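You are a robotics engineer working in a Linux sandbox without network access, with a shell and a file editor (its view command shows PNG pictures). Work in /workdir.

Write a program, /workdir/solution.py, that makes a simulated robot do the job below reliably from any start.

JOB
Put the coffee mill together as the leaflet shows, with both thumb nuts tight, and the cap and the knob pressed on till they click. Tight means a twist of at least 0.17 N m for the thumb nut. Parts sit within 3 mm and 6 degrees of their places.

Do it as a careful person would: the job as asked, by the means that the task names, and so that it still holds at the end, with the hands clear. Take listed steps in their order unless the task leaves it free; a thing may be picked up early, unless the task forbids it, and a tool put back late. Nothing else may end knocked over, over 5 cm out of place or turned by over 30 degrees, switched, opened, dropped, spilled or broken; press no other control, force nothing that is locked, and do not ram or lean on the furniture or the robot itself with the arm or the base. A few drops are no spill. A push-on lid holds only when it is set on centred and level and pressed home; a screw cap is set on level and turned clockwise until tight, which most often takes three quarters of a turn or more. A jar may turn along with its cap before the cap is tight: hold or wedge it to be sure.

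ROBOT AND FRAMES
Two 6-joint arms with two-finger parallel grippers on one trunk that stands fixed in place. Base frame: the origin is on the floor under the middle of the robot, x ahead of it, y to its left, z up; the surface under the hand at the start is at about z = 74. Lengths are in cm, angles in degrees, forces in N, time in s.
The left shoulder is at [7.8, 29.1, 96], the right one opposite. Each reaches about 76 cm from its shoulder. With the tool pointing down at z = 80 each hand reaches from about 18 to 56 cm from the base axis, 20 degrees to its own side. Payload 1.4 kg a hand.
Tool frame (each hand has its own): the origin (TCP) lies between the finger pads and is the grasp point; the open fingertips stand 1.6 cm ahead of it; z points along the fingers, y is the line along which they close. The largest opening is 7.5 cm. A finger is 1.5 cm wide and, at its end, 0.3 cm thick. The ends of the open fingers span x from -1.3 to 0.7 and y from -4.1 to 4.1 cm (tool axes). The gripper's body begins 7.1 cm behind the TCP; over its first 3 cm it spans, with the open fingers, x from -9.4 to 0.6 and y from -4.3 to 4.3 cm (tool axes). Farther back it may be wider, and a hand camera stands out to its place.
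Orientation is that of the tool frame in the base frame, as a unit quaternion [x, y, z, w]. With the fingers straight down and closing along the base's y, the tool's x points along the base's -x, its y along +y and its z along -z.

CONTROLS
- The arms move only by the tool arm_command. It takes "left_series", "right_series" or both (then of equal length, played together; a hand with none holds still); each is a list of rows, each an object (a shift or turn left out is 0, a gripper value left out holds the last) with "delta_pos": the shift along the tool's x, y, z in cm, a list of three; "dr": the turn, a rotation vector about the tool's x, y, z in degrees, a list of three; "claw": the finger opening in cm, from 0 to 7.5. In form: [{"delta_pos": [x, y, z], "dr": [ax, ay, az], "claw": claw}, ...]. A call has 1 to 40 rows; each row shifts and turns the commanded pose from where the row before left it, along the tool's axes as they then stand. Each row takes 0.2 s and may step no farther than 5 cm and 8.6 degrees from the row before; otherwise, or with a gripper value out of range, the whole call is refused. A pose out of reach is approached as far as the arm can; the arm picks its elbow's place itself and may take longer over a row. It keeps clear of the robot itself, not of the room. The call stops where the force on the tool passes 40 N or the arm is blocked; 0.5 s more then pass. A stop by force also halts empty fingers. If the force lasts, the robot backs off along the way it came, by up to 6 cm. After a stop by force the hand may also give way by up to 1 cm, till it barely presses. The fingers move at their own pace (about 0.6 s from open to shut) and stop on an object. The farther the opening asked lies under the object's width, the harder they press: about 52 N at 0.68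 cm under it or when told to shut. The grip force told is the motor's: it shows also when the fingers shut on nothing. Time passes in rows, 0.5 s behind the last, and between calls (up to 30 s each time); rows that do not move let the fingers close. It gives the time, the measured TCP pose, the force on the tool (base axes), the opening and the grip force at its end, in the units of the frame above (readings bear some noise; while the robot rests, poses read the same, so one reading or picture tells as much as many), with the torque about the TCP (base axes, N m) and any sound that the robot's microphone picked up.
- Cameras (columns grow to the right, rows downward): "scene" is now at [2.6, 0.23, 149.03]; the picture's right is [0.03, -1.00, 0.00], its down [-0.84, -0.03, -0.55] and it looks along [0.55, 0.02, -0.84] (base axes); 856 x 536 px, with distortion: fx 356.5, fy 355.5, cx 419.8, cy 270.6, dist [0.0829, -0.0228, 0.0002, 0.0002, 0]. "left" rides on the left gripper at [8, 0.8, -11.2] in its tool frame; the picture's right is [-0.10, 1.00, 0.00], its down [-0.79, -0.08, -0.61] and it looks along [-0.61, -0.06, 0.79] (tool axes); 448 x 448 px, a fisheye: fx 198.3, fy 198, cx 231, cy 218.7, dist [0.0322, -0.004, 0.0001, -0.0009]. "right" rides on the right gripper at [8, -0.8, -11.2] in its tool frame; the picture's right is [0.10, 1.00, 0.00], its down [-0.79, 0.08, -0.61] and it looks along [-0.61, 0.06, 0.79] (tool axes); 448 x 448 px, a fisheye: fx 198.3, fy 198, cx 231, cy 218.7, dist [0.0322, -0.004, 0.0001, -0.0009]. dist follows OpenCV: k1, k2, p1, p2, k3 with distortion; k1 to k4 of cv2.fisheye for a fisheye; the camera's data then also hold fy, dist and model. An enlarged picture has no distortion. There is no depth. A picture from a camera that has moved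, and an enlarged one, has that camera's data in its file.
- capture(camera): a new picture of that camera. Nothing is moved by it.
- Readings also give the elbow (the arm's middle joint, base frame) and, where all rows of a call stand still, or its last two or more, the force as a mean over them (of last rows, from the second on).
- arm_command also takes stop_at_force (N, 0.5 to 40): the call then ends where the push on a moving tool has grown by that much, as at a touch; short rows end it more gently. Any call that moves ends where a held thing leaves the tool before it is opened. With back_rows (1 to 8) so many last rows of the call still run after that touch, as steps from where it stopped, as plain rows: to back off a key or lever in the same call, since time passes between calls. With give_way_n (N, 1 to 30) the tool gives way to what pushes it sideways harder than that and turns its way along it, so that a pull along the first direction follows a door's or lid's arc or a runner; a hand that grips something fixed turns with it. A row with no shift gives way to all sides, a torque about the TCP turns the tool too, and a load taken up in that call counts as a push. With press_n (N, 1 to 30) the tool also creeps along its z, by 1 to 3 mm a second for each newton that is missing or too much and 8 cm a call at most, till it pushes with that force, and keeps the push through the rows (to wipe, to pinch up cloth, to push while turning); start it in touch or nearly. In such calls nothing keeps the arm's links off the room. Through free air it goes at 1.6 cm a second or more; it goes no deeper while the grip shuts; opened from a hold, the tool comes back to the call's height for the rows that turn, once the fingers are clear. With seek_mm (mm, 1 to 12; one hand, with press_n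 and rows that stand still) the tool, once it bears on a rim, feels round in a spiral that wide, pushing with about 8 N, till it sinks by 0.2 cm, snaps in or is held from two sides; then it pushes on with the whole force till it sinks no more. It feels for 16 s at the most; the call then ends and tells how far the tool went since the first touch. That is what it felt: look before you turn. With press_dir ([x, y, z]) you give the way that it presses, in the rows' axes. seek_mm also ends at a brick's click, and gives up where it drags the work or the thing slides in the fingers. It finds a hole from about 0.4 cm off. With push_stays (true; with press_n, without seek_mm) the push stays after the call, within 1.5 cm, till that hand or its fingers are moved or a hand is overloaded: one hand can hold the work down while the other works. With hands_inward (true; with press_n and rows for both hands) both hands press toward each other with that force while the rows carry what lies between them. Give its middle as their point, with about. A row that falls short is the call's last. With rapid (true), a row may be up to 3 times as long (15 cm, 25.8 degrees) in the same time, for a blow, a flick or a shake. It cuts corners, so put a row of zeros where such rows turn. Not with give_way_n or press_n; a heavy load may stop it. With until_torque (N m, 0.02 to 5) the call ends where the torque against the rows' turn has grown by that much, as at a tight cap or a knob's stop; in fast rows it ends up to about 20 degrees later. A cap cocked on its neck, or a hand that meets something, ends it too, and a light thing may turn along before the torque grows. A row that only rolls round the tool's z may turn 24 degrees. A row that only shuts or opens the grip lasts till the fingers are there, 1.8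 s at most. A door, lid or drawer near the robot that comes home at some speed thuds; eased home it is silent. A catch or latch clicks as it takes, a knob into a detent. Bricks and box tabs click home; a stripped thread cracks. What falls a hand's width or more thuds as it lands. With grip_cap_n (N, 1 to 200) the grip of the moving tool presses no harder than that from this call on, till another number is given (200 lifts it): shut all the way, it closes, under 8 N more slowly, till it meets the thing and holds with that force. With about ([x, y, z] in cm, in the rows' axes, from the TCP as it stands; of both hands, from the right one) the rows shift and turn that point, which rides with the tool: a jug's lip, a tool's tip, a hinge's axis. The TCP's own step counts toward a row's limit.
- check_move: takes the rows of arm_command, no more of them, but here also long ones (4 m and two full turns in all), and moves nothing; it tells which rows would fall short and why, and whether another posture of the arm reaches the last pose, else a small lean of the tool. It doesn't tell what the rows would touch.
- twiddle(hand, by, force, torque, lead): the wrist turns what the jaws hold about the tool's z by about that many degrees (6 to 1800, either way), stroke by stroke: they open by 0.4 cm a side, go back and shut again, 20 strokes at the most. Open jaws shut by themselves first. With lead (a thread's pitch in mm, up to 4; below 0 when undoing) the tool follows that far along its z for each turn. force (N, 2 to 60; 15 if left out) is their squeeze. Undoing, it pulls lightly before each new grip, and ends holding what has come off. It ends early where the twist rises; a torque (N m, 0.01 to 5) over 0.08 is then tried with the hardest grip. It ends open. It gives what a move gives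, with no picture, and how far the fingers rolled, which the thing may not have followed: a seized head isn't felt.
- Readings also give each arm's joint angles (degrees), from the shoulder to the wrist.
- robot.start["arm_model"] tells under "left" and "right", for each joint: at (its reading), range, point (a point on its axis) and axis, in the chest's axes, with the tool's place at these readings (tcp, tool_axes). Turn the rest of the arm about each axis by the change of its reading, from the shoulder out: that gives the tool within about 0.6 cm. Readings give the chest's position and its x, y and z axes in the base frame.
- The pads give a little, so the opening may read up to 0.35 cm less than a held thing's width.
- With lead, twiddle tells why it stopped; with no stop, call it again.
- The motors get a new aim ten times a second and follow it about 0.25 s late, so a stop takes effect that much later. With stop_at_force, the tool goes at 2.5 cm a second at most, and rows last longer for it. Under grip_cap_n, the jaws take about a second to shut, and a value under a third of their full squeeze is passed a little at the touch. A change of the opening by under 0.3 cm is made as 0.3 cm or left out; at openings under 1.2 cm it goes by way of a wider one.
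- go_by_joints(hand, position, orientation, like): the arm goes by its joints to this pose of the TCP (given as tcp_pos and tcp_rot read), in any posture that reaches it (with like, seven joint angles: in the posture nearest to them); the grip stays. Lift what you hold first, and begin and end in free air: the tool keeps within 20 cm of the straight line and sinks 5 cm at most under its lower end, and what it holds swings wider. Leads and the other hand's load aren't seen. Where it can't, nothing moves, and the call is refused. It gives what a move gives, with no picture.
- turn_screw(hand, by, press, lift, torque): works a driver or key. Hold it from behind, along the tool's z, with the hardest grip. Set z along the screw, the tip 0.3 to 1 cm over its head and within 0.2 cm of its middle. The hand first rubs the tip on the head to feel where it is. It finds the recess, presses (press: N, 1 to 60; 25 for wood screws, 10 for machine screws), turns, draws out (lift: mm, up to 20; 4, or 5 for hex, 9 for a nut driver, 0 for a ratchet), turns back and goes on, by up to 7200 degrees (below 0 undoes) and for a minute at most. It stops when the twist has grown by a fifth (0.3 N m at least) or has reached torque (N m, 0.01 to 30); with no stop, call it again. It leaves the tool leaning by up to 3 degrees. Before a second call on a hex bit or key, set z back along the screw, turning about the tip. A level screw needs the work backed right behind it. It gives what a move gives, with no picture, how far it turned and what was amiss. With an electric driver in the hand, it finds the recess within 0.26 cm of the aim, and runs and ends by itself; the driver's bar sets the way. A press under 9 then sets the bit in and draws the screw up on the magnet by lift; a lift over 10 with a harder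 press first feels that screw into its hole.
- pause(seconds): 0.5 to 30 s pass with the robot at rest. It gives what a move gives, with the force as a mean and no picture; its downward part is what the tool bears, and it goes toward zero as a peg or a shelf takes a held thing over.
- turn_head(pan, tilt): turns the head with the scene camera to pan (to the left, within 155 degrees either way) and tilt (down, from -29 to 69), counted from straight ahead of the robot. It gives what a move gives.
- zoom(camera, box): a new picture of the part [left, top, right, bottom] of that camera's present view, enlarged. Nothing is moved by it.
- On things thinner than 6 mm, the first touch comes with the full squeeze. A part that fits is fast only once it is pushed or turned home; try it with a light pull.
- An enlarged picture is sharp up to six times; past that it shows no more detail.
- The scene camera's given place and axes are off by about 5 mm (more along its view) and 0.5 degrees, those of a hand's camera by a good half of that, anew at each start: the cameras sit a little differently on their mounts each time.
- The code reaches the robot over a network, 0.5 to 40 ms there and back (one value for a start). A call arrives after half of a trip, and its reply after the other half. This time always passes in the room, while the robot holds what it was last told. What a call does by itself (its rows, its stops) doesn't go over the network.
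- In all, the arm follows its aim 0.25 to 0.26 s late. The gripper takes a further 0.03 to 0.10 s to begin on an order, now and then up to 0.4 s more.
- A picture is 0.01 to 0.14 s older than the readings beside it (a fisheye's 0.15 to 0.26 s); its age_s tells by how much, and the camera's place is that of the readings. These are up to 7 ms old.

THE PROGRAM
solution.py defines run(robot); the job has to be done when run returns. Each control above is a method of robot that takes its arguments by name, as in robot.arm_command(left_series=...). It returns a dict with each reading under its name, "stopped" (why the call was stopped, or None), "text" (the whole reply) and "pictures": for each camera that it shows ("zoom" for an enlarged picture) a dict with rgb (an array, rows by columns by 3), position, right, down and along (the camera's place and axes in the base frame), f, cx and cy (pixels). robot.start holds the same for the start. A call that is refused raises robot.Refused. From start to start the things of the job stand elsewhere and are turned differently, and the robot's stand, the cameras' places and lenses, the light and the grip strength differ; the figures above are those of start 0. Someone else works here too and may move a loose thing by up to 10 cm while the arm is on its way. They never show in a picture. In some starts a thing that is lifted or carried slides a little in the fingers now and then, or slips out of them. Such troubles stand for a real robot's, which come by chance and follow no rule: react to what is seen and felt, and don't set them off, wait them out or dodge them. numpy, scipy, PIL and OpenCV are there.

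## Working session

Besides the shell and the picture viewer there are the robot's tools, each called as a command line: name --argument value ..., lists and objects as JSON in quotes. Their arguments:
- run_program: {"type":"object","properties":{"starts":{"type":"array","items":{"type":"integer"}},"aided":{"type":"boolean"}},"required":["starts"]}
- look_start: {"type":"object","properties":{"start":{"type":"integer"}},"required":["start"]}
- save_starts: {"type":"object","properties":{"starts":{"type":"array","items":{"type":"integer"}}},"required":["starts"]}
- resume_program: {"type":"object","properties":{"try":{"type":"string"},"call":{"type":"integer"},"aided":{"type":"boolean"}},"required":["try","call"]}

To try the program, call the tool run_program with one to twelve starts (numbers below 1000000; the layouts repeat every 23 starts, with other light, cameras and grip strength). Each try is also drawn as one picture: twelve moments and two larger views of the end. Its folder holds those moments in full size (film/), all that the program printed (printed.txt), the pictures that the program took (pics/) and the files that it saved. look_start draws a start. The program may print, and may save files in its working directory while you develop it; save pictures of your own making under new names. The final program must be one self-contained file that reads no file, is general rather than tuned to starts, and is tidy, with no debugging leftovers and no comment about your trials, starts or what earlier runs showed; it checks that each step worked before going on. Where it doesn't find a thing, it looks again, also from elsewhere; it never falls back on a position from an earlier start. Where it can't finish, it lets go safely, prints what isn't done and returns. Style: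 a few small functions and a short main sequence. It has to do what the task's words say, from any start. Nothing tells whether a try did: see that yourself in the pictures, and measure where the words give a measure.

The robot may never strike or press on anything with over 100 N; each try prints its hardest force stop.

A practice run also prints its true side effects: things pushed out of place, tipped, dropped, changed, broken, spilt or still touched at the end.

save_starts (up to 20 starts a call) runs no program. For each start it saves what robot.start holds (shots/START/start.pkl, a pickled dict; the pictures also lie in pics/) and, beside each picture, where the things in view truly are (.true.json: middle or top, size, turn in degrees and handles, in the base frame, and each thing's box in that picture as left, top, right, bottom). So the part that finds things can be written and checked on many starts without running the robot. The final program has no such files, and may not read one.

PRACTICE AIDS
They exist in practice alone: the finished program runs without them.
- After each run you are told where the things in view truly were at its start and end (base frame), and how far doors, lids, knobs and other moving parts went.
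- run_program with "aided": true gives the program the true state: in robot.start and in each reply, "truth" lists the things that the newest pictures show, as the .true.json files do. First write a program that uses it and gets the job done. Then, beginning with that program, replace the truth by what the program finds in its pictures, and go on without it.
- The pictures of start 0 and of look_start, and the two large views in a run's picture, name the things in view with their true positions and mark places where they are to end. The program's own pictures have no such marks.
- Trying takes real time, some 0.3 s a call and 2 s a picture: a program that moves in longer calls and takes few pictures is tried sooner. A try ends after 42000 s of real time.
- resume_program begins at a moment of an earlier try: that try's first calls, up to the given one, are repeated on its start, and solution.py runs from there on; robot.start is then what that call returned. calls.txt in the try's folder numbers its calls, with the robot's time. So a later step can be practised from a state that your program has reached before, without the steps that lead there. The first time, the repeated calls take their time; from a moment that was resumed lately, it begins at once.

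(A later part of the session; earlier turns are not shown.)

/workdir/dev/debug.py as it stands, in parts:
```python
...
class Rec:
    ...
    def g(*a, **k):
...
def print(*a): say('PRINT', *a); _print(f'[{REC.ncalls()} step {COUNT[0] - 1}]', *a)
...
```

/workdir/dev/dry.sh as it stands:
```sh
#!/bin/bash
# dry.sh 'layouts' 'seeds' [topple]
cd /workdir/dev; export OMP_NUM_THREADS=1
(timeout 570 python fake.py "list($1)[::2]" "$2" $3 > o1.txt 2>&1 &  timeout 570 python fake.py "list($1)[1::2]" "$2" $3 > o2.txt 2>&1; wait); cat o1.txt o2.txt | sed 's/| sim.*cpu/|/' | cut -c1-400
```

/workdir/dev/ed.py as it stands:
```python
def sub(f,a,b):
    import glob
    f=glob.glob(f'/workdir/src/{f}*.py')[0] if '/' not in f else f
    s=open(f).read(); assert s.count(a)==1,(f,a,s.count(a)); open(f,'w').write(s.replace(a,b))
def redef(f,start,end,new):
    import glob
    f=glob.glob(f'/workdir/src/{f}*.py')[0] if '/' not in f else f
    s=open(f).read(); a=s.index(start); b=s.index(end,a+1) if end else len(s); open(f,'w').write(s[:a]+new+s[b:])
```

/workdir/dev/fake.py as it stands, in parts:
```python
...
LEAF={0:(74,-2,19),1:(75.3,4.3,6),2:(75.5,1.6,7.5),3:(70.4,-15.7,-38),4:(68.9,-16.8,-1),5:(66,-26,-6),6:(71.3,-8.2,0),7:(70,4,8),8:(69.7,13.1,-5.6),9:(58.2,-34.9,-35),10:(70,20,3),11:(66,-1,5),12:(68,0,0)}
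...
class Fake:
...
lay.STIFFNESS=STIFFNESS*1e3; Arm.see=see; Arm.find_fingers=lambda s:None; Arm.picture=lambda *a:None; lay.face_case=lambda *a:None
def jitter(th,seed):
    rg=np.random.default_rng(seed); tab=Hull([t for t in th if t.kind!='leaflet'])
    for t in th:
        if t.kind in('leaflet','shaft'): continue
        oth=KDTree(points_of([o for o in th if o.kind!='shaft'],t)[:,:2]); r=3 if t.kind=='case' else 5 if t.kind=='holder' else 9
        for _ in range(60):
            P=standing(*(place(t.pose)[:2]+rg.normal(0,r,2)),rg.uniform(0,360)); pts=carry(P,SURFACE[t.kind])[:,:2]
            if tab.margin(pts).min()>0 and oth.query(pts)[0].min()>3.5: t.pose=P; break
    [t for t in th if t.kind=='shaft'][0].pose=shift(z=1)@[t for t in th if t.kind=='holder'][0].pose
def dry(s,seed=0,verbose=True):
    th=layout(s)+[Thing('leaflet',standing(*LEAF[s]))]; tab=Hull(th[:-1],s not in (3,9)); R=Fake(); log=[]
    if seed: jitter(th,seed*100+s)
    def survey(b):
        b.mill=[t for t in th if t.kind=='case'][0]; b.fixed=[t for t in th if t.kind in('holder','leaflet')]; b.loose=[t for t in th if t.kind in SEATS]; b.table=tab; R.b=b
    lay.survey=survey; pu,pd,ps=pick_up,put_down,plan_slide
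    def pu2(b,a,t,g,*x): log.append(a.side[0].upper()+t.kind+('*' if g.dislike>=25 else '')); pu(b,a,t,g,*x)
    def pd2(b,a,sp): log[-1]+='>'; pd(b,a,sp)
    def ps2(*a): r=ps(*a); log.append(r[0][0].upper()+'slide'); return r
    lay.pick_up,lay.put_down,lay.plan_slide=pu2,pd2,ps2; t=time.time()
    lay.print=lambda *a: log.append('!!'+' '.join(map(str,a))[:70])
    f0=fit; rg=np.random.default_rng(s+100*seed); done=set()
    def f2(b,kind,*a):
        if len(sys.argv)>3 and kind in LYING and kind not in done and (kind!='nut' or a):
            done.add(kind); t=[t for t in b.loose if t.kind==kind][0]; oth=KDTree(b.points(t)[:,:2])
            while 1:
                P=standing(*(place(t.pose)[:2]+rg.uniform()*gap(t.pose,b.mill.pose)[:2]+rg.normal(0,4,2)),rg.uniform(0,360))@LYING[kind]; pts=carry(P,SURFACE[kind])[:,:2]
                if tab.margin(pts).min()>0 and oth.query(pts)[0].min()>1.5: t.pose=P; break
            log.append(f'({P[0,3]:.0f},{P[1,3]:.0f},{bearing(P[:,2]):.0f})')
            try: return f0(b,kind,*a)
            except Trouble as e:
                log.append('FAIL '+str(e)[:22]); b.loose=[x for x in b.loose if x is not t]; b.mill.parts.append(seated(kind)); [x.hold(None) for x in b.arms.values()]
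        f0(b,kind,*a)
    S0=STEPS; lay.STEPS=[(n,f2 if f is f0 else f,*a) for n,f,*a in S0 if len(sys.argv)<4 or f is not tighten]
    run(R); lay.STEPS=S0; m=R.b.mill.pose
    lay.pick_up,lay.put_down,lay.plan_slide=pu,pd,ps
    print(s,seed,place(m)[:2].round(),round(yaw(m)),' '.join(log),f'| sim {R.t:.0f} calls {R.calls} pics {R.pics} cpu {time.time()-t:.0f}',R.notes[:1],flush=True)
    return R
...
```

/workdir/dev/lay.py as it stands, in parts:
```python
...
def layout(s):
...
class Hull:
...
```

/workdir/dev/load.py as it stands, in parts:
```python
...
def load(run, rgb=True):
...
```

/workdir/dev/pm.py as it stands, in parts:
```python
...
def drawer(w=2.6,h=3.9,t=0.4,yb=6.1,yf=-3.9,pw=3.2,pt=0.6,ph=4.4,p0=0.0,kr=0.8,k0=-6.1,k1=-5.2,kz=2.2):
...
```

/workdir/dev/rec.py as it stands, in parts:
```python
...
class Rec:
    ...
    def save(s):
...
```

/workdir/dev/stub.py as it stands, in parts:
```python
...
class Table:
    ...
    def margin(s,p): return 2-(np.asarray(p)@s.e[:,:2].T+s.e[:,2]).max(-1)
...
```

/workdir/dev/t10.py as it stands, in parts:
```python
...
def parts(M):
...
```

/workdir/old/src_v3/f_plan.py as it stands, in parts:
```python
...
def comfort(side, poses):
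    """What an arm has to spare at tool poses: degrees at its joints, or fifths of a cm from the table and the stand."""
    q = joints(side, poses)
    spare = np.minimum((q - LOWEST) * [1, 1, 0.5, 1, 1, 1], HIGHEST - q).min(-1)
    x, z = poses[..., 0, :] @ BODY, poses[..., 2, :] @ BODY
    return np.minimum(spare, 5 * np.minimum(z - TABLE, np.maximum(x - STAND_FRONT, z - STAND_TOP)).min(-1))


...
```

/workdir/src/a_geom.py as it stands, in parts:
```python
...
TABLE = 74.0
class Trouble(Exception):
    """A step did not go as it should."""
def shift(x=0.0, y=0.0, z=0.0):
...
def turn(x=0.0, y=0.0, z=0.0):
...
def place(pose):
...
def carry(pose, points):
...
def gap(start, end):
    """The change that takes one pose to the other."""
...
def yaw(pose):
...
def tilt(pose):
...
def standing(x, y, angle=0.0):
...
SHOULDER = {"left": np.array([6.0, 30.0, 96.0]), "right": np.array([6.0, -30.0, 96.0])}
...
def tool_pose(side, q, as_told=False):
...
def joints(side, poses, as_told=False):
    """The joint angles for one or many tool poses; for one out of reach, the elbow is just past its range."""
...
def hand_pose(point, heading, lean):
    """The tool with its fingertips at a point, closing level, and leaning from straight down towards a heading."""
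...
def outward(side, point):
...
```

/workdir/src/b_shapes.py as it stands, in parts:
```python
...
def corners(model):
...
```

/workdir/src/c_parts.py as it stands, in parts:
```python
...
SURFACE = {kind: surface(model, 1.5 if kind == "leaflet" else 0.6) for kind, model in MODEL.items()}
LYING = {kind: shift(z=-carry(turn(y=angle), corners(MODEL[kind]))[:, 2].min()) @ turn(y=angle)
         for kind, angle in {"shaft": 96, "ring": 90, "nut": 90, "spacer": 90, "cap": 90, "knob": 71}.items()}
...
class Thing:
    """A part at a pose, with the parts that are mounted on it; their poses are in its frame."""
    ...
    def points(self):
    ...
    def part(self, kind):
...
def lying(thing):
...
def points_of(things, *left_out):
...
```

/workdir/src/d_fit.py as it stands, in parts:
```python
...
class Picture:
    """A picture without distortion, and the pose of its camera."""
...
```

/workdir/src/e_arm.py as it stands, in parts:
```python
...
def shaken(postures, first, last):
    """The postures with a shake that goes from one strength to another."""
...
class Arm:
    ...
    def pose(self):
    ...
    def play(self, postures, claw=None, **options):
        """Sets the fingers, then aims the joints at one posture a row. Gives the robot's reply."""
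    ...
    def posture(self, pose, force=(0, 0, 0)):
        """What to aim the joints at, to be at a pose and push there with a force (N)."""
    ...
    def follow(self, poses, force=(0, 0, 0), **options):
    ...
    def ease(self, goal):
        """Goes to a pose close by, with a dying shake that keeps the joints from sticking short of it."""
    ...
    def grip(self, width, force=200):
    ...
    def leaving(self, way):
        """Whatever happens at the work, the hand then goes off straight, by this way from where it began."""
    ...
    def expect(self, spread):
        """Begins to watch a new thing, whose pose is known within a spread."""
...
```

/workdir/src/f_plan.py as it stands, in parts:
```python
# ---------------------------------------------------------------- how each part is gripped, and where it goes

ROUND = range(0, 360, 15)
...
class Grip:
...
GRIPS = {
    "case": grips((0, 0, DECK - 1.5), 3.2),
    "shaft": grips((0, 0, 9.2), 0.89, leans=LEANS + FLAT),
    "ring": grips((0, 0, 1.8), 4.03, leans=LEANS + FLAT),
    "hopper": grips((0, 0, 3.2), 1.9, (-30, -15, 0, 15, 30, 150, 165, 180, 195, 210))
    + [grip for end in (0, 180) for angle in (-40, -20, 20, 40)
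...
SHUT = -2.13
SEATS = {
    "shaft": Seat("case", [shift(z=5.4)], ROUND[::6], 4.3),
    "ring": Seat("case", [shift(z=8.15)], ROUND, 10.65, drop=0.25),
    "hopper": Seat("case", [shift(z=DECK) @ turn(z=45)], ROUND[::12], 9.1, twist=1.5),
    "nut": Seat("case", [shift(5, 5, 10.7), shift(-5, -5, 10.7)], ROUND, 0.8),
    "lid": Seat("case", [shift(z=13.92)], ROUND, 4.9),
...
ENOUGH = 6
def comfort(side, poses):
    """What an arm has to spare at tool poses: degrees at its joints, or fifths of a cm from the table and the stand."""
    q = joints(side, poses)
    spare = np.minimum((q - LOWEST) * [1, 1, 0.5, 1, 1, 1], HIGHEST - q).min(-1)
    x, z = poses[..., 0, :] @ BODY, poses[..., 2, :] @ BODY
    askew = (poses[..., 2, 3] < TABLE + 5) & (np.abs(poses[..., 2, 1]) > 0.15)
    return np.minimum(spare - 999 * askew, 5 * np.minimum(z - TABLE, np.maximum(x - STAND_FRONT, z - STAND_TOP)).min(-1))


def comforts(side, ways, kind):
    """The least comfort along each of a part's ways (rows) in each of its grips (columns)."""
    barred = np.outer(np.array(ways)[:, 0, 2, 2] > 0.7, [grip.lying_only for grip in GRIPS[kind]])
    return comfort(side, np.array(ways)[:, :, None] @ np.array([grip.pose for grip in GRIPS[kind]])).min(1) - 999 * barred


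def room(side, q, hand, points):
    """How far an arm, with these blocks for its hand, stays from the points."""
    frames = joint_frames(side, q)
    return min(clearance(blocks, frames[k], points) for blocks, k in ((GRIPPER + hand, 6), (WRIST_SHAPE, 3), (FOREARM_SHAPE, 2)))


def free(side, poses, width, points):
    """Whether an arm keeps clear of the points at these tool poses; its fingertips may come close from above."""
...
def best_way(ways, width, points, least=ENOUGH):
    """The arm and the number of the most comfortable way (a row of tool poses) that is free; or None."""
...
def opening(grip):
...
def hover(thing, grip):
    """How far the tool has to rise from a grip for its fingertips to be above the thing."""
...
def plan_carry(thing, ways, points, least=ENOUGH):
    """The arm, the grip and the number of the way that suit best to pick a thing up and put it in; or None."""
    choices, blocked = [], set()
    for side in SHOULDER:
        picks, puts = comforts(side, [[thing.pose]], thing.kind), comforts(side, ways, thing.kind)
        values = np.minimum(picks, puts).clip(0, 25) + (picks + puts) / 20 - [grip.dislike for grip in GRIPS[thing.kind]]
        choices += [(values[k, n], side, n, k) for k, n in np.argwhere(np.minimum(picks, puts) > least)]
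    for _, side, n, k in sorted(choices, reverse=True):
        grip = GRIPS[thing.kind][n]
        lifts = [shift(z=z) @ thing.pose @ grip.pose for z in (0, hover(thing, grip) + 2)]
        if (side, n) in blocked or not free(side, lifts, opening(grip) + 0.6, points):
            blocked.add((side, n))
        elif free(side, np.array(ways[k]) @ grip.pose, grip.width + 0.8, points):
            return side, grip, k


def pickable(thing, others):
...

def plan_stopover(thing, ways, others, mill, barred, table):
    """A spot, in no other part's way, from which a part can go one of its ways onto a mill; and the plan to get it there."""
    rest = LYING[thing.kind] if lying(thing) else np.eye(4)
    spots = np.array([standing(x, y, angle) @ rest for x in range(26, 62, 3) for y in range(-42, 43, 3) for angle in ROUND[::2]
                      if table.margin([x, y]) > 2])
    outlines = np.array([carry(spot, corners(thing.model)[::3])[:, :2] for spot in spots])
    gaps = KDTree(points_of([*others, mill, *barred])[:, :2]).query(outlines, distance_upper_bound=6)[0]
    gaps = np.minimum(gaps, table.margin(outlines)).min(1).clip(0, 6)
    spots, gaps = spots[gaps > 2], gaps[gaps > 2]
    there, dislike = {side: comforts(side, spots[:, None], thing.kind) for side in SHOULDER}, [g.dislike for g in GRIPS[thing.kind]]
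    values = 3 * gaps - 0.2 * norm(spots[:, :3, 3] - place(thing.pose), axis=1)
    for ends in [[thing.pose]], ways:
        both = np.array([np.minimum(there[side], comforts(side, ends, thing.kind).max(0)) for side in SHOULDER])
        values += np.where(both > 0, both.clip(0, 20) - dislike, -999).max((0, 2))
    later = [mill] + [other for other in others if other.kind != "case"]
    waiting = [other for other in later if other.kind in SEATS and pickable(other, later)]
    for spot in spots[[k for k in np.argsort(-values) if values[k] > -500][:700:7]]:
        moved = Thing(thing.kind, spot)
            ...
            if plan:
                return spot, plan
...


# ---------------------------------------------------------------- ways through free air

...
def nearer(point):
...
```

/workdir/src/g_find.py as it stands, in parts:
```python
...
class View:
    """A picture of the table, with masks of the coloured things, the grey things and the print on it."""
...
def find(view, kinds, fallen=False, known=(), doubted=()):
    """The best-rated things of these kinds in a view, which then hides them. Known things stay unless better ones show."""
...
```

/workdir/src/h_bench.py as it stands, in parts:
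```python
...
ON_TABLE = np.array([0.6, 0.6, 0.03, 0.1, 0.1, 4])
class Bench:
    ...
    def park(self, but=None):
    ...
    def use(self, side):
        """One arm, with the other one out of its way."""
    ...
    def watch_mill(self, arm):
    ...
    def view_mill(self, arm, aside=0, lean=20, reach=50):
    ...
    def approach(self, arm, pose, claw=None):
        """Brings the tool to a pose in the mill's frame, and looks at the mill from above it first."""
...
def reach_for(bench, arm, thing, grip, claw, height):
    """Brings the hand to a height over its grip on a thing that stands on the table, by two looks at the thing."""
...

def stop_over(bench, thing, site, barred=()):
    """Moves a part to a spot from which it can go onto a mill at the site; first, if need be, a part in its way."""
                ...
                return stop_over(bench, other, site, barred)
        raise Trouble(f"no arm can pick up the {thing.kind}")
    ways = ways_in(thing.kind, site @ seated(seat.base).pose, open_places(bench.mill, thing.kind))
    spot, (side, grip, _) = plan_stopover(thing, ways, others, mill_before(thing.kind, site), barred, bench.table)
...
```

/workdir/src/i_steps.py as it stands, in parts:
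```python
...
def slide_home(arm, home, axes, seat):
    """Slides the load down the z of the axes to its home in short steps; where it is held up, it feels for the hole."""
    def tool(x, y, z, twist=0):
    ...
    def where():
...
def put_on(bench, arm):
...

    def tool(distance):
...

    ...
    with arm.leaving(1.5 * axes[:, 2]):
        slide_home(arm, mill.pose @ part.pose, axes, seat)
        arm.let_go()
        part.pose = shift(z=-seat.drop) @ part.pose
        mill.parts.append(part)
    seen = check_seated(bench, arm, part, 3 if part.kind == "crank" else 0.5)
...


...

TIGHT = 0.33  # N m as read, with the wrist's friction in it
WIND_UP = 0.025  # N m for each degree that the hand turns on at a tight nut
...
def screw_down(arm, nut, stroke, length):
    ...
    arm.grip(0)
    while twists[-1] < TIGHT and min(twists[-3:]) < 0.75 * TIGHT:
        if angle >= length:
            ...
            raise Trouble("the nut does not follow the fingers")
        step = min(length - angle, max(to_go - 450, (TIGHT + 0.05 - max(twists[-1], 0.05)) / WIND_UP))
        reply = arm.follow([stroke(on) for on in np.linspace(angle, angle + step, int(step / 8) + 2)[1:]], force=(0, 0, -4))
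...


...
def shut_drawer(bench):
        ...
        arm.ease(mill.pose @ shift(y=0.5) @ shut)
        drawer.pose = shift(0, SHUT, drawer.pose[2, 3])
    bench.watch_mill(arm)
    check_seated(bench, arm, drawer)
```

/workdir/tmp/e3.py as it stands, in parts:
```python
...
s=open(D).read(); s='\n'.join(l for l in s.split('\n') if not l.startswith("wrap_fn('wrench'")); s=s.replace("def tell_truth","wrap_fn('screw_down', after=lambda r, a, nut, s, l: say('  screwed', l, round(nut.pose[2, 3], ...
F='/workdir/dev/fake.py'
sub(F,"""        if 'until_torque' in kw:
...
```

```bash
cd /workdir && ls runs/030*/film; python - <<'E'
import sys; sys.path.insert(0,'dev')
from load import *
log,pics=load('030*',False)
t=[e[2]['truth'] for e in log if e[2].get('truth')][-1]
for x in t:
    if any(k in x['name'] for k in ('crank','drawer','place','cap')): print(x)
print([x['name'] for x in t])
im=Image.open(glob.glob('runs/030*/film.png')[0]).crop((250,745,370,855)); im.resize((720,660),Image.LANCZOS).save('tmp/m.png')
E
grep TRUE runs/030*/log.txt runs/029*/log.txt | grep -o "\[[0-9]* [0-9]*s\]\|crank[^t]*t[0-9]*" | tr '\n' ' ' | sed 's/\(\[[0-9]* [0-9]*s\] \)*\(\[[0-9]* [0-9]*s\] crank\)/\2/g'
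```

```text
00_0s.png
01_49s.png
02_102s.png
03_167s.png
04_243s.png
05_345s.png
06_490s.png
07_679s.png
08_936s.png
09_1094s.png
10_1281s.png
11_1497s.png
{'name': 'mill crank', 'centre': [42.3, -0.2, 91.3], 'size': [10.2, 2.2, 2.1], 'yaw': -142.0, 'tilt': 5, 'foot_top_z': [89.8, 92.8]}
{'name': 'grounds drawer', 'centre': [44.3, 4.1, 77.4], 'size': [6.4, 12.2, 4.4], 'yaw': -141.0, 'tilt': 0, 'foot_top_z': [75.2, 79.6]}
{'name': 'shaft cap', 'centre': [45.6, 2.4, 92.8], 'size': [1.6, 1.6, 1.8], 'yaw': 168.0, 'tilt': 1, 'foot_top_z': [91.9, 93.7]}
{'name': 'crank knob', 'centre': [39.1, -2.7, 92.5], 'size': [2.9, 2.9, 3.4], 'yaw': 13.0, 'tilt': 5, 'foot_top_z': [90.6, 94.4]}
['coffee mill case', 'burr shaft', 'ring burr', 'bean hopper', 'hopper lid', 'steel spacer', 'mill crank', 'grounds drawer', 'thumb nut', 'thumb nut', 'shaft cap', 'crank knob']
[537 1224s] crank[0.1, -0.0, 15.6]y0t7 [560 1280s] crank[0.1, -0.0, 15.6]y0t7 [589 1345s] crank[0.1, -0.0, 15.8]y-1t5 [597 1361s] crank[0.2, -0.1, 15.8]y-1t5 [635 1468s] crank[0.2, -0.1, 15.8]y-1t5 [645 1489s] crank[0.2, -0.1, 15.8]y-1t5 [210 539s] crank[0.2, 0.1, 15.6]y0t7 [230 580s] crank[0.2, 0.1, 15.6]y0t7 [256 645s] crank[0.1, -0.2, 15.9]y1t5 [264 662s] crank[0.1, -0.2, 15.9]y0t5 
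```

View /workdir/tmp/m.png

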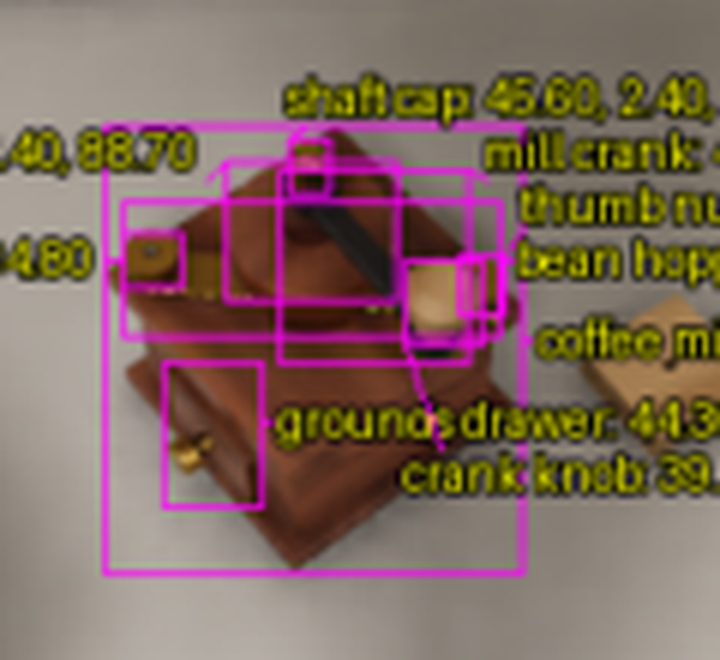

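```bash
cd /workdir/dev && python - <<'E'
from ed import *
sub('i_','TIGHT = 0.33 ','TIGHT = 0.4 ')
sub('i_','min(twists[-3:]) < 0.75 * TIGHT:','sum(twist > 0.68 * TIGHT for twist in twists[-12:]) < 6:')
sub('i_','(TIGHT + 0.05 - max(twists[-1], 0.05)) / WIND_UP))','(TIGHT - max(*twists[-2:], 0.08)) / WIND_UP, 3))')
sub('i_','''        slide_home(arm, mill.pose @ part.pose, axes, seat)
''','''        slide_home(arm, mill.pose @ part.pose, axes, seat)
        if part.kind == "hopper":  # its play on the studs is taken up so that the shaft leans away from the crank
            arm.ease(mill.pose @ shift(-0.3) @ tool(0))
''')
sub('i_','''        drawer.pose = shift(0, SHUT, drawer.pose[2, 3])
    bench.watch_mill(arm)
''','''        arm.play(shaken([arm.posture(arm.pose, 4 * mill.pose[:3, 1])] * 8, 0.8, 0))
        drawer.pose = shift(0, SHUT, drawer.pose[2, 3])
    arm.expect(ON_TABLE / 2)
    bench.view_mill(arm, 0, 10, 35)
''')
E
cat > t23.py <<'E'
from lay import *
# residuals of check_seated across the sight line
for run in sys.argv[1:]:
  for d in sorted(glob.glob(f'/workdir/runs/{run}*')):
    log=pickle.load(open(d+'/log.pkl','rb')); out=[]
    for e in log:
        if e[0]=='note' and e[1].get('who')=='check_seated':
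            e=e[1]; s=place(e['fit'])-place(e['cam']); out.append(f"{e['thing'][0]} {e['share']:.2f}/{norm(np.cross(gap(e['thing'][1],e['fit'])[:3],s/norm(s))):.2f}/{tilt(inv(e['thing'][1])@e['fit']):.0f}")
    print(d[-11:],*out)
E
python t23.py 024 026 027 029 030; cat > t21.py <<'E'
from fake import *
th=layout(9)+[Thing('leaflet',standing(*LEAF[9]))]
print([(t.kind,place(t.pose)[:2].round().tolist(),round(yaw(t.pose))) for t in th])
h=[t for t in th if t.kind=='hopper'][0]
for side in SHOULDER:
    c=comforts(side,[[h.pose]],'hopper')[0]
    print(side,[(round(c[n]),g.width,round(180-tilt(g.pose)),free(side,[h.pose@g.pose],opening(g)+.6,points_of(th,h))) for n,g in enumerate(GRIPS['hopper']) if c[n]>0])
E
python t21.py
```

```text
/024_start4 shaft 0.77/0.12/1 ring 0.97/0.07/0 hopper 0.83/0.17/0 nut 0.68/0.12/1 nut 0.67/0.06/0
/026_start2 shaft 0.79/0.10/0 ring 0.97/0.04/0 hopper 0.84/0.14/0 nut 0.62/0.17/1
/027_start2 nut 0.69/0.01/0 nut 0.98/0.09/1 nut 0.68/0.07/1 lid 0.82/0.13/0
/029_start7 shaft 0.73/0.01/1 ring 0.94/0.14/0 hopper 0.84/0.07/0 lid 0.86/0.03/0 spacer 0.87/0.06/1 crank 0.86/0.11/7 cap 0.89/0.15/0 crank 0.90/0.07/3 knob 0.92/0.07/1
/030_start1 shaft 0.77/0.06/1 ring 0.96/0.04/0 hopper 0.84/0.08/0 nut 0.72/0.12/1 nut 0.66/0.07/1 nut 0.61/0.08/1 nut 0.60/0.01/1 lid 0.87/0.01/0 spacer 0.80/0.05/0 crank 0.86/0.08/6 cap 0.87/0.16/0 crank 0.73/0.04/2 knob 0.93/0.13/1 drawer 0.65/0.05/1 drawer 0.81/0.24/1
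[('case', [52.0, -21.0], -135), ('shaft', [35.0, -16.0], -134), ('ring', [45.0, -8.0], 99), ('hopper', [66.0, -4.0], 4), ('lid', [58.0, 7.0], 71), ('spacer', [26.0, -32.0], -127), ('crank', [36.0, -7.0], 137), ('drawer', [41.0, 4.0], 164), ('nut', [66.0, 15.0], -41), ('nut', [51.0, 18.0], -106), ('cap', [20.0, -31.0], 79), ('knob', [23.0, -17.0], 95), ('holder', [35.0, -16.0], -134), ('leaflet', [58.0, -35.0], -35)]
left [(6, 1.9, 50, True), (8, 1.9, 56, True), (1, 1.9, 50, True), (8, 1.9, 56, True), (6, 0.31, 56, False)]
right [(1, 1.9, 46, True), (8, 1.9, 50, True), (8, 1.9, 56, True), (1, 1.9, 41, True), (10, 1.9, 46, True), (15, 1.9, 50, True), (8, 1.9, 56, True), (6, 1.9, 41, True), (13, 1.9, 46, True), (16, 1.9, 50, True), (8, 1.9, 56, True), (5, 1.9, 41, False), (13, 1.9, 46, False), (16, 1.9, 50, False), (8, 1.9, 56, False), (9, 0.31, 56, False)]
```

```bash
cd /workdir/dev && cat > t21.py <<'E'
from lay import *
P=pickle.load(open('/workdir/tmp/mosaics.pkl','rb')); T={}
for n in P:
    v=View(Picture(P[n],P[n]['pose'])); find(v,['case']); T[n]=v.table.sides,find(v,['leaflet'])[0].pose
T[0]=T[1][0],standing(74,-2,19)
pickle.dump(T,open('tables.pkl','wb'))
E
python t21.py; python - <<'E'
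from ed import *
sub('/workdir/dev/fake.py',"th=layout(s)+[Thing('leaflet',standing(*LEAF[s]))]; tab=Hull(th[:-1],s not in (3,9));","TB=pickle.load(open('/workdir/dev/tables.pkl','rb'))[s]; th=layout(s)+[Thing('leaflet',TB[1])]; tab=Table.__new__(Table); tab.sides=TB[0];")
E
./dry.sh 'range(13)' '[0]' | cut -c1-200 | sed -E 's/([LR])(sl|sh|ri|ho|nu|li|sp|cr|ca|kn|dr)[a-z]*/\1\2/g'
```

```text
0 0 [44. -0.] -140 Ldr> Lsl Rsh Rri Lho Lnu Lnu Lli Rsp Rcr* Rca Rkn Ldr | 47 [('limit', [-38.0, 21.0, 62.0, 87.0, 1.0, 1.0], ['play', 'travel', 'view_mill', 'shut_dra
2 0 [48. -0.] -140 Lsl Rsh Lri Lho Lnu Lnu Lli Rsp Rcr* Rca Rkn Ldr> Ldr | 54 [('limit', [-36.0, 21.0, 62.0, 87.0, -0.0, -0.0], ['play', 'travel', 'view_mill', 'shut_d
4 0 [46. -8.] -140 Rsl Rsh Rri Lho Lnu Lnu Lli Rsp Rcr Rca Rkn Ldr | 55 [('limit', [-43.0, 21.0, 62.0, 87.0, 1.0, 1.0], ['play', 'travel', 'view_mill', 'shut_drawer'])]
6 0 [40. -8.] 10 Rnu> Rsl Rsh Rri Lho Rnu Rnu Rli Rsp Rcr Rca Rkn Ldr> Rdr | 54 [('limit', [5.0, 19.0, 64.0, 86.0, -33.0, -58.0], ['play', 'travel', 'view_mill', 'shu
8 0 [50. -4.] -130 Rsl Rsh Rri Lho Lnu Rnu Lli Rsp Rcr* Rca Rkn Ldr | 47 [('limit', [31.0, 22.0, 61.0, 87.0, 1.0, 2.0], ['play', 'travel', 'view_mill', 'shut_drawer'])]
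10 0 [ 36. -16.] -20 Rcr> Rsl Rsh Lri Lho Lnu Lnu Lli Rsp Rcr Lca Rkn Ldr> Rdr | 62 []
12 0 [40. 14.] 0 Ldr> Lnu> Lsl Lsh Rri Lho Lnu Lnu Lli Lsp Rcr> Lcr Rca Rkn Rdr | 60 [('limit', [52.0, 21.0, 62.0, 87.0, -0.0, -0.0], ['play', 'travel', 'view_mill
1 0 [48.  2.] -140 Rri> Lsp> Lnu> Lsl Rsh Rri Lho Lnu Lnu Lli Lsp Rcr Lca Rkn Ldr | 58 [('limit', [-34.0, 21.0, 62.0, 87.0, -0.0, -0.0], ['play', 'travel', 'view_mi
3 0 [46.  8.] -150 Lri> Lnu> Lsl Rsh Lri Lho* Lnu Rnu !!Trouble: no arm can pick up the lid !!Trouble: no arm can pick up the lid !!Trouble: no arm can pick up the lid !!Trouble: no a
5 0 [ 36. -16.] -10 Rdr*> Rnu> Rsl Rsh Rri Rho Rnu Rnu Rli Rsp Rcr Rca Rkn Rdr | 59 []
7 0 [36.  8.] 30 Rdr> Lsl Rsh Rri Lho Rnu Lnu Lli Lsp Rcr Rca Lkn Rdr | 51 [('limit', [51.0, 21.0, 61.0, 87.0, -1.0, -2.0], ['play', 'travel', 'view_mill', 'shut_drawe
9 0 [ 52. -21.] -135 Rri> Rho> Rcr> !!Trouble: no arm can bring the drawer to its place Rri> Rho> Rcr> !!Trouble: no arm can bring the drawer to its place Rri> Rho> Rcr> !!T
11 0 [ 38. -14.] -30 Rcr> Rsl Rsh Rri Rho Lnu Lnu Lli Rsp Rcr Lca Rkn Ldr> Rdr | 66 []
```

```bash
cd /workdir/dev && python - <<'E'
from ed import *
sub('i_','''    arm.expect(ON_TABLE / 2)
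    bench.view_mill(arm, 0, 10, 35)
''','''    bench.approach(arm, shift(z=9) @ before, claw=6)
''')
E
cat > t21.py <<'E'
from fake import *
ps=plan_stopover
def p2(thing, ways, others, mill, barred, table):
    try: r=ps(thing, ways, others, mill, barred, table); print(thing.kind,place(thing.pose),'->',place(r[0])); return r
    except Trouble:
        print('site',place(mill.pose),yaw(mill.pose),thing.kind,place(thing.pose),yaw(thing.pose))
        for side in SHOULDER:
            c=comforts(side,[[thing.pose]],thing.kind)[0]
            print(side,[(round(c[n]),g.width,round(180-tilt(g.pose)),int(free(side,[thing.pose@g.pose],opening(g)+.6,points_of(others)))) for n,g in enumerate(GRIPS[thing.kind]) if c[n]>0])
            print(comforts(side,ways,thing.kind)[0,:6])
        sys.exit()
lay.plan_stopover=p2
dry(9)
E
python t21.py
```

```text
ring [44.6 -7.6 74. ] -> [ 41. -30.  74.]
hopper [65.7 -3.7 74. ] -> [ 41. -42.  74.]
crank [36.07 -6.86 74.  ] -> [ 32. -27.  74.]
site [48. -4. 74.] -130.0 drawer [41.4  4.3 74. ] 164.0
left [(25, 6.29, 35, 1), (17, 6.29, 41, 1), (11, 6.29, 46, 1), (6, 6.29, 50, 1), (25, 5.49, 0, 1), (28, 5.49, 10, 1), (31, 5.49, 20, 1), (32, 5.49, 28, 1), (28, 5.49, 35, 1), (20, 5.49, 41, 1), (13, 5.49, 46, 1), (8, 5.49, 50, 1), (0, 5.49, 56, 1), (13, 5.49, 0, 1), (9, 5.49, 10, 1), (4, 5.49, 20, 1), (14, 0.33, 0, 1), (24, 0.33, 10, 1), (31, 0.33, 20, 1), (36, 0.33, 28, 1), (30, 0.33, 35, 1)]
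[20.27 18.23 17.09 12.53  4.62 -0.07]
right [(16, 5.49, 10, 1), (25, 5.49, 20, 1), (31, 5.49, 28, 1), (28, 5.49, 35, 1), (20, 5.49, 41, 1), (13, 5.49, 46, 1), (8, 5.49, 50, 1), (0, 5.49, 56, 0), (22, 0.33, 0, 1), (27, 0.33, 10, 1), (32, 0.33, 20, 1), (35, 0.33, 28, 1), (30, 0.33, 35, 1)]
[15.09 11.43  7.94  4.77 -2.07 15.71]
```

```bash
cd /workdir/dev && python - <<'E'
from ed import *
redef('f_','def plan_stopover','# ------------------------------------------------------------'+'---- ways through','''def free_spots(thing, others, table):
    """Poses in which a thing could rest on the table among the others, and the room (cm) around each."""
    rest = LYING[thing.kind] if lying(thing) else np.eye(4)
    spots = np.array([standing(x, y, angle) @ rest for x in range(26, 62, 3) for y in range(-57, 58, 3)
                      if table.margin([x, y]) > 2 for angle in ROUND[::2]])
    outlines = (spots[:, :2, :3] @ corners(thing.model)[::3].T + spots[:, :2, 3:]).swapaxes(1, 2)
    gaps = KDTree(points_of(others)[:, :2]).query(outlines, distance_upper_bound=6)[0]
    gaps = np.minimum(gaps, table.margin(outlines)).min(1).clip(0, 6)
    return spots[gaps > 2], gaps[gaps > 2]


def plan_stopover(thing, ways, others, mill, barred, table):
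    """A spot in no other part's way, from which a part gets onto a mill in one more move or else two; and the plan for it."""
    def ease_of(spots, ends):
        both = np.array([np.minimum(comforts(side, spots[:, None], thing.kind), comforts(side, ends, thing.kind).max(0))
                         for side in SHOULDER])
        return np.where(both > 0, both.clip(0, 20) - [grip.dislike for grip in GRIPS[thing.kind]], -999).max((0, 2))

    spots, gaps = free_spots(thing, [*others, mill, *barred], table)
    values = 3 * gaps - 0.2 * norm(spots[:, :3, 3] - place(thing.pose), axis=1) + ease_of(spots, [[thing.pose]])
    later = [mill] + [other for other in others if other.kind != "case"]
    waiting = [other for other in later if other.kind in SEATS and pickable(other, later)]
    for _ in range(2):
        totals = values + ease_of(spots, ways)
        order = np.argsort(-totals)[:min(700, np.sum(totals > -500))]
        for spot in spots[order[::len(order) // 100 + 1]]:
            moved = Thing(thing.kind, spot)
            if plan_carry(moved, ways, points_of(later)) and all(pickable(other, [moved, *later]) for other in waiting):
                plan = plan_carry(thing, [[spot]], points_of(others)) or plan_carry(thing, [[spot]], points_of(others), 1)
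                if plan:
                    return spot, plan
        onward = free_spots(thing, [mill], table)[0]
        ways = onward[np.argsort(-ease_of(onward, ways))[:200:5], None]
    raise Trouble(f"no arm can bring the {thing.kind} to its place")


''')
sub('h_','''def stop_over(''','''def draw_closer(bench, thing):
    """Draws a part that is too far for a grip over the table, with the shut fingers pressed on its top."""
    heading, own = outward(nearer(place(thing.pose)), place(thing.pose)), SURFACE[thing.kind]
    way = standing(*place(thing.pose)[:2], heading) @ shift(1.9 if thing.kind == "ring" else 0.6)
    height = own[norm(own[:, :2], axis=1) < 2, 2].max() + 0.3
    ways = np.array([[way @ hand_pose((-back, 0, height), 0, lean) @ turn(z=roll) for back in range(9)]
                     for lean in (50, 55, 60, 65) for roll in (90, -90)])
    choice = best_way(ways, 0.3, bench.points(thing), 1)
    if not choice or lying(thing):
        raise Trouble(f"no arm can pick up the {thing.kind}")
    arm, poses = bench.use(choice[0]), inv(thing.pose) @ ways[choice[1]]
    reach_for(bench, arm, thing, Grip(poses[0], 0, 0), 0.3, 1.5)
    with arm.leaving(np.array([0, 0, 2])):
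        arm.ease(thing.pose @ poses[0])
        arm.follow(thing.pose @ poses[[0, 0, 0, *range(9)]], force=(0, 0, -4))
        arm.follow([shift(z=1) @ arm.pose])
    bench.doubted.append(thing)
    survey(bench)


def stop_over(''')
sub('h_','''        raise Trouble(f"no arm can pick up the {thing.kind}")
    ways = ways_in''','''        return draw_closer(bench, thing)
    ways = ways_in''')
sub('/workdir/dev/fake.py',"    def survey(b):\n","""    def survey(b):
        b.park()
        if b.mill:
            if sys._getframe(1).f_code.co_name=='draw_closer':
                t=b.doubted[-1]; t.pose=shift(*carry(turn(z=outward(nearer(place(t.pose)),place(t.pose))),(-7,0,0)))@t.pose; log.append('DRAW')
            return
""")
sub('/workdir/dev/fake.py',"if tab.margin(pts).min()>0 and oth.query(pts)[0].min()>3.5","if tab.margin(pts).min()>0 and TAB.margin(pts).min()>1 and oth.query(pts)[0].min()>3.5")
sub('/workdir/dev/fake.py',"def jitter(th,seed):","def jitter(th,seed,TAB):")
sub('/workdir/dev/fake.py',"jitter(th,seed*100+s)","jitter(th,seed*100+s,tab)")
E
sed -i "s/| cut -c1-400/| sed -E 's\/([LR])(sl|sh|ri|ho|nu|li|sp|cr|ca|kn|dr)[a-z]*\/\\\\1\\\\2\/g' | cut -c1-170/" dry.sh; ./dry.sh '(3,9)' '[0,1,2,3]'
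```

```text
3 0 [46.  8.] -150 Lri> Lnu> Lsl Rsh Lri Lho* Lnu Rnu !!Trouble: no arm can pick up the lid !!Trouble: no arm can pick up the lid !!Trouble: no arm can pick up the lid !!
3 1 [46.  8.] -150 Lsl Lsh Lri Lho*> Rho Rnu Lnu Lli Lsp Lcr Lca Lkn Ldr*> Rdr> Ldr | 61 []
3 2 [36.  0.] 20 Rcr> Rkn> Lsl Rsh Lri Lho* Lnu Lnu Lli Rsp Rcr Lca Rkn Ldr> Rdr !!Trouble: the right arm finds no free way Rdr !!Trouble: the right arm finds no free way
3 3 [40.  4.] 0 Rkn> Lsl Rsh Lri Lho* Rnu Lnu Lli> Lli Lsp Rcr Lca Lkn !!Trouble: no arm can pick up the drawer !!Trouble: no arm can pick up the drawer !!Trouble: no arm
9 0 [48. -4.] -130 Rri> Rho> Rcr> Rdr> Rsl Rsh Rri Rho Lnu Lnu Lli Rsp Rcr Lca> Rca Rkn Rdr | 79 []
9 1 [48. -2.] -130 Rho> Rdr*> Rsl Rsh Rri Rho Lnu Lnu Lli Rsp Rcr Rca Rkn Rdr | 56 []
9 2 [46.  0.] 20 Rri> Rho> Rcr> Ldr*> Rsl Rsh Rri Rho Lnu Lnu Lli Rsp Rcr Rca Lkn Rdr | 66 []
9 3 [44. -4.] -140 Rri> Rho> Rdr> Rsl Rsh Rri Rho Lnu Lnu Lli Rsp Rcr Rca Rkn Rdr> Ldr | 70 []
```

```bash
cd /workdir/dev; cat > t21.py <<'E'
from fake import *
th=layout(3); t=[t for t in th if t.kind=='lid'][0]; print(place(t.pose))
way=standing(*place(t.pose)[:2],outward('left',place(t.pose)))@shift(.6)
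for lean in 50,55,60,65,70:
  for roll in 90,-90:
    w=np.array([way @ hand_pose((-back, 0, 2), 0, lean) @ turn(z=roll) for back in range(9)])
    print(lean,roll,comfort('left',w).min().round(),joints('left',w[0]).round(),[int(free('left',[p],.3,points_of(th,t))) for p in w])
print([(x.kind,place(x.pose)[:2].round().tolist()) for x in th if x.kind in('drawer','cap')])
ro=route
def r2(side,start,goal,hand,points):
    try: return ro(side,start,goal,hand,points)
    except Trouble:
        print(start,goal,place(tool_pose(side,start)),place(tool_pose(side,goal)),room(side,start,hand,points),room(side,goal,hand,points),[sys._getframe(k).f_code.co_name for k in (2,3)]); sys.exit()
lay.route=r2; dry(3,2)
E
python t21.py
```

```text
[77.1 35.6 74. ]
50 90 -995.0 [ 0. 83. 37. 10. -3. 87.] [1, 1, 1, 1, 0, 0, 0, 0, 0]
50 -90 -995.0 [  9.  83.  37.  10.   3. -87.] [1, 1, 1, 1, 1, 1, 1, 1, 1]
55 90 -989.0 [ 0. 80. 48. -2. -4. 87.] [1, 1, 1, 0, 0, 0, 0, 0, 0]
55 -90 -989.0 [  9.  80.  48.  -2.   4. -87.] [1, 1, 1, 1, 1, 1, 1, 1, 1]
60 90 -986.0 [  0.  79.  54. -13.  -4.  88.] [1, 0, 0, 0, 0, 0, 0, 0, 0]
60 -90 -986.0 [  9.  79.  54. -13.   4. -88.] [1, 1, 1, 1, 1, 1, 1, 1, 1]
65 90 -984.0 [ -0.  79.  58. -23.  -4.  88.] [0, 0, 0, 0, 0, 0, 0, 0, 0]
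65 -90 -984.0 [  9.  79.  58. -23.   4. -88.] [1, 1, 1, 1, 1, 1, 0, 1, 1]
70 90 -983.0 [ -0.  81.  61. -31.  -4.  88.] [0, 0, 0, 0, 0, 0, 0, 0, 0]
70 -90 -983.0 [  9.  81.  61. -31.   4. -88.] [1, 0, 0, 0, 0, 0, 0, 0, 0]
[('drawer', [62.0, 24.0]), ('cap', [52.0, 26.0])]
[-80.02 -34.99 124.99  55.    -0.02  -0.02] [50.49 64.03 44.9  42.13 30.41 42.46] [  9.73 -51.21 101.43] [48.23 12.   83.39] 3.0 1.9350704283288422 ['reach_for', 'pick_up']
```

```bash
cd /workdir/dev && python - <<'E'
from ed import *
sub('f_','''    askew = (poses[..., 2, 3] < TABLE + 5) & (np.abs(poses[..., 2, 1]) > 0.15)
    return np.minimum(spare - 999 * askew, 5 *''','''    return np.minimum(spare, 5 *''')
redef('f_','    barred = np.outer','def room','''    parts = np.array(ways)[:, :, None]
    tools = parts @ np.array([grip.pose for grip in GRIPS[kind]])
    barred = np.where(parts[..., 2, 2] > 0.7, [grip.lying_only for grip in GRIPS[kind]], np.abs(tools[..., 2, 1]) > 0.15)
    return (comfort(side, tools) - 999 * barred).min(1)


''')
sub('f_','for z in (0, hover(thing, grip) + 2)]','for z in (0, hover(thing, grip) + 2, *[9, 15] * (least >= ENOUGH))]')
E
./dry.sh '(3,9)' '[0,2]'; cd ..; python dev/mk.py; cd dev; cp -r ../src /tmp/src_snapshot 2>/dev/null; (OMP_NUM_THREADS=1 nohup nice python fake.py 'range(13)' '[1,2,3,4]' > jit.txt 2>&1 &)
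```

```text
3 0 [46.  8.] -150 Lri> Lnu> Lsl Rsh Lri Lho* Lnu Rnu DRAW Lli Lsp Lcr Lca Lkn Ldr | 61 []
3 2 [36.  0.] 20 Rcr> Rkn> Lsl Rsh Lri Lho* Lnu Lnu Lli Rsp Rcr Lca Rkn Ldr> Rdr !!Trouble: the right arm finds no free way Rdr !!Trouble: the right arm finds no free way
9 0 [48. -4.] -130 Rri> Rho> Rcr> Rdr> Rsl Rsh Rri Rho Lnu Lnu Lli Rsp Rcr Lca> Rca Rkn Rdr | 80 []
9 2 [46.  0.] 20 Rri> Rho> Rcr> Ldr*> Rsl Rsh Rri Rho Lnu Lnu Lli Rsp Rcr Rca Lkn Rdr | 68 []
```

run_program --starts '[3,9]' --aided true

```text
start 3: the program ran to its end; ended at 1538 s after 640 calls; force stops 0; side effects: none; picture: runs/031_start3/film.png
truly, at the start (base frame, cm): coffee mill case middle [42.3, 4.9, 79.7], turned 115.0 degrees; burr shaft middle [45.6, -12.8, 81.7], turned -108.0 degrees; ring burr middle [53.6, 17.9, 75.4], turned 12.0 degrees; bean hopper middle [72.7, 7.8, 76.3], turned 53.0 degrees; steel spacer middle [37.1, -18.0, 74.5], turned -26.0 degrees; mill crank middle [27.9, -13.9, 75.0], turned 8.0 degrees; grounds drawer middle [62.0, 24.3, 76.2], turned -136.0 degrees; thumb nut middle [59.3, 5.3, 74.7], turned 105.0 degrees; thumb nut middle [46.3, 20.8, 74.7], turned 25.0 degrees; shaft cap middle [52.1, 25.6, 74.9], turned 26.0 degrees; crank knob middle [29.5, -1.9, 75.7], turned -161.0 degrees; shaft holder middle [45.6, -12.8, 75.0], turned -108.0 degrees
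truly, at the end (base frame, cm): coffee mill case middle [46.0, 1.9, 79.7], turned -140.0 degrees; burr shaft middle [46.0, 1.9, 86.1], turned -50.0 degrees; ring burr middle [46.0, 1.9, 83.3], turned -39.0 degrees; bean hopper middle [46.1, 1.9, 86.0], turned 39.0 degrees; hopper lid middle [46.1, 1.9, 88.7], turned 121.0 degrees; steel spacer middle [46.0, 1.8, 90.1], turned -16.0 degrees; mill crank middle [42.8, -1.0, 91.3], turned -139.0 degrees; grounds drawer middle [44.5, 3.5, 77.4], turned -140.0 degrees; thumb nut middle [45.4, -5.1, 84.8], turned 121.0 degrees; thumb nut middle [46.7, 9.0, 84.8], turned -27.0 degrees; shaft cap middle [46.0, 1.8, 92.8], turned -53.0 degrees; crank knob middle [39.7, -3.7, 92.6], turned 148.0 degrees
[48 step 1] Trouble: the case is not where it should be
[617 step 16] Trouble: the drawer does not sit right
real 2185 cpu 181 pics 152 feels 4

start 9: the program ran to its end; ended at 1734 s after 703 calls; force stops 0; side effects: none; picture: runs/031_start9/film.png
truly, at the start (base frame, cm): coffee mill case middle [52.3, -21.1, 79.7], turned -135.0 degrees; burr shaft middle [35.4, -16.3, 81.7], turned -134.0 degrees; ring burr middle [44.6, -7.6, 75.4], turned 99.0 degrees; bean hopper middle [65.7, -3.7, 76.3], turned -41.0 degrees; hopper lid middle [57.8, 7.0, 74.8], turned 71.0 degrees; steel spacer middle [25.8, -31.5, 74.5], turned -127.0 degrees; mill crank middle [33.0, -4.0, 75.0], turned 137.0 degrees; grounds drawer middle [41.4, 4.3, 76.2], turned 164.0 degrees; thumb nut middle [66.0, 15.4, 74.7], turned -41.0 degrees; thumb nut middle [51.1, 18.2, 74.7], turned -106.0 degrees; shaft cap middle [20.1, -30.6, 74.9], turned 79.0 degrees; crank knob middle [23.4, -16.9, 75.7], turned 95.0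 degrees; shaft holder middle [35.4, -16.3, 75.0], turned -134.0 degrees
truly, at the end (base frame, cm): coffee mill case middle [47.4, -4.2, 79.7], turned -147.0 degrees; burr shaft middle [47.4, -4.2, 86.1], turned -147.0 degrees; bean hopper middle [47.5, -4.2, 86.0], turned 33.0 degrees; hopper lid middle [47.5, -4.2, 88.7], turned 58.0 degrees; steel spacer middle [47.5, -4.2, 90.1], turned -170.0 degrees; mill crank middle [43.9, -6.5, 91.3], turned -147.0 degrees; grounds drawer middle [37.5, -33.3, 76.2], turned -150.0 degrees; thumb nut middle [48.9, 2.7, 84.8], turned -115.0 degrees; thumb nut middle [45.9, -11.1, 84.8], turned -176.0 degrees; shaft cap middle [20.1, -30.6, 74.9], turned 79.0 degrees; crank knob middle [23.4, -16.9, 75.7], turned 95.0 degrees; shaft holder middle [34.9, -16.5, 75.0], turned -134.0 degrees; leaflet middle [65.6, -40.8, 87.3], turned -125.0 degrees
[214 step 4] Trouble: the hopper does not go on
[607 step 12] Trouble: the fingers did not get down to the cap
[624 step 12] Trouble: the right arm met something on its way
[665 step 12] Trouble: the hand did not get to its place
[698 step 12] Trouble: the cap is not where it should be
[698 step 12] Not done: the cap, pressing it on, the knob, pressing it on, the drawer, shutting it
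real 2446 cpu 263 pics 154 feels 3
```

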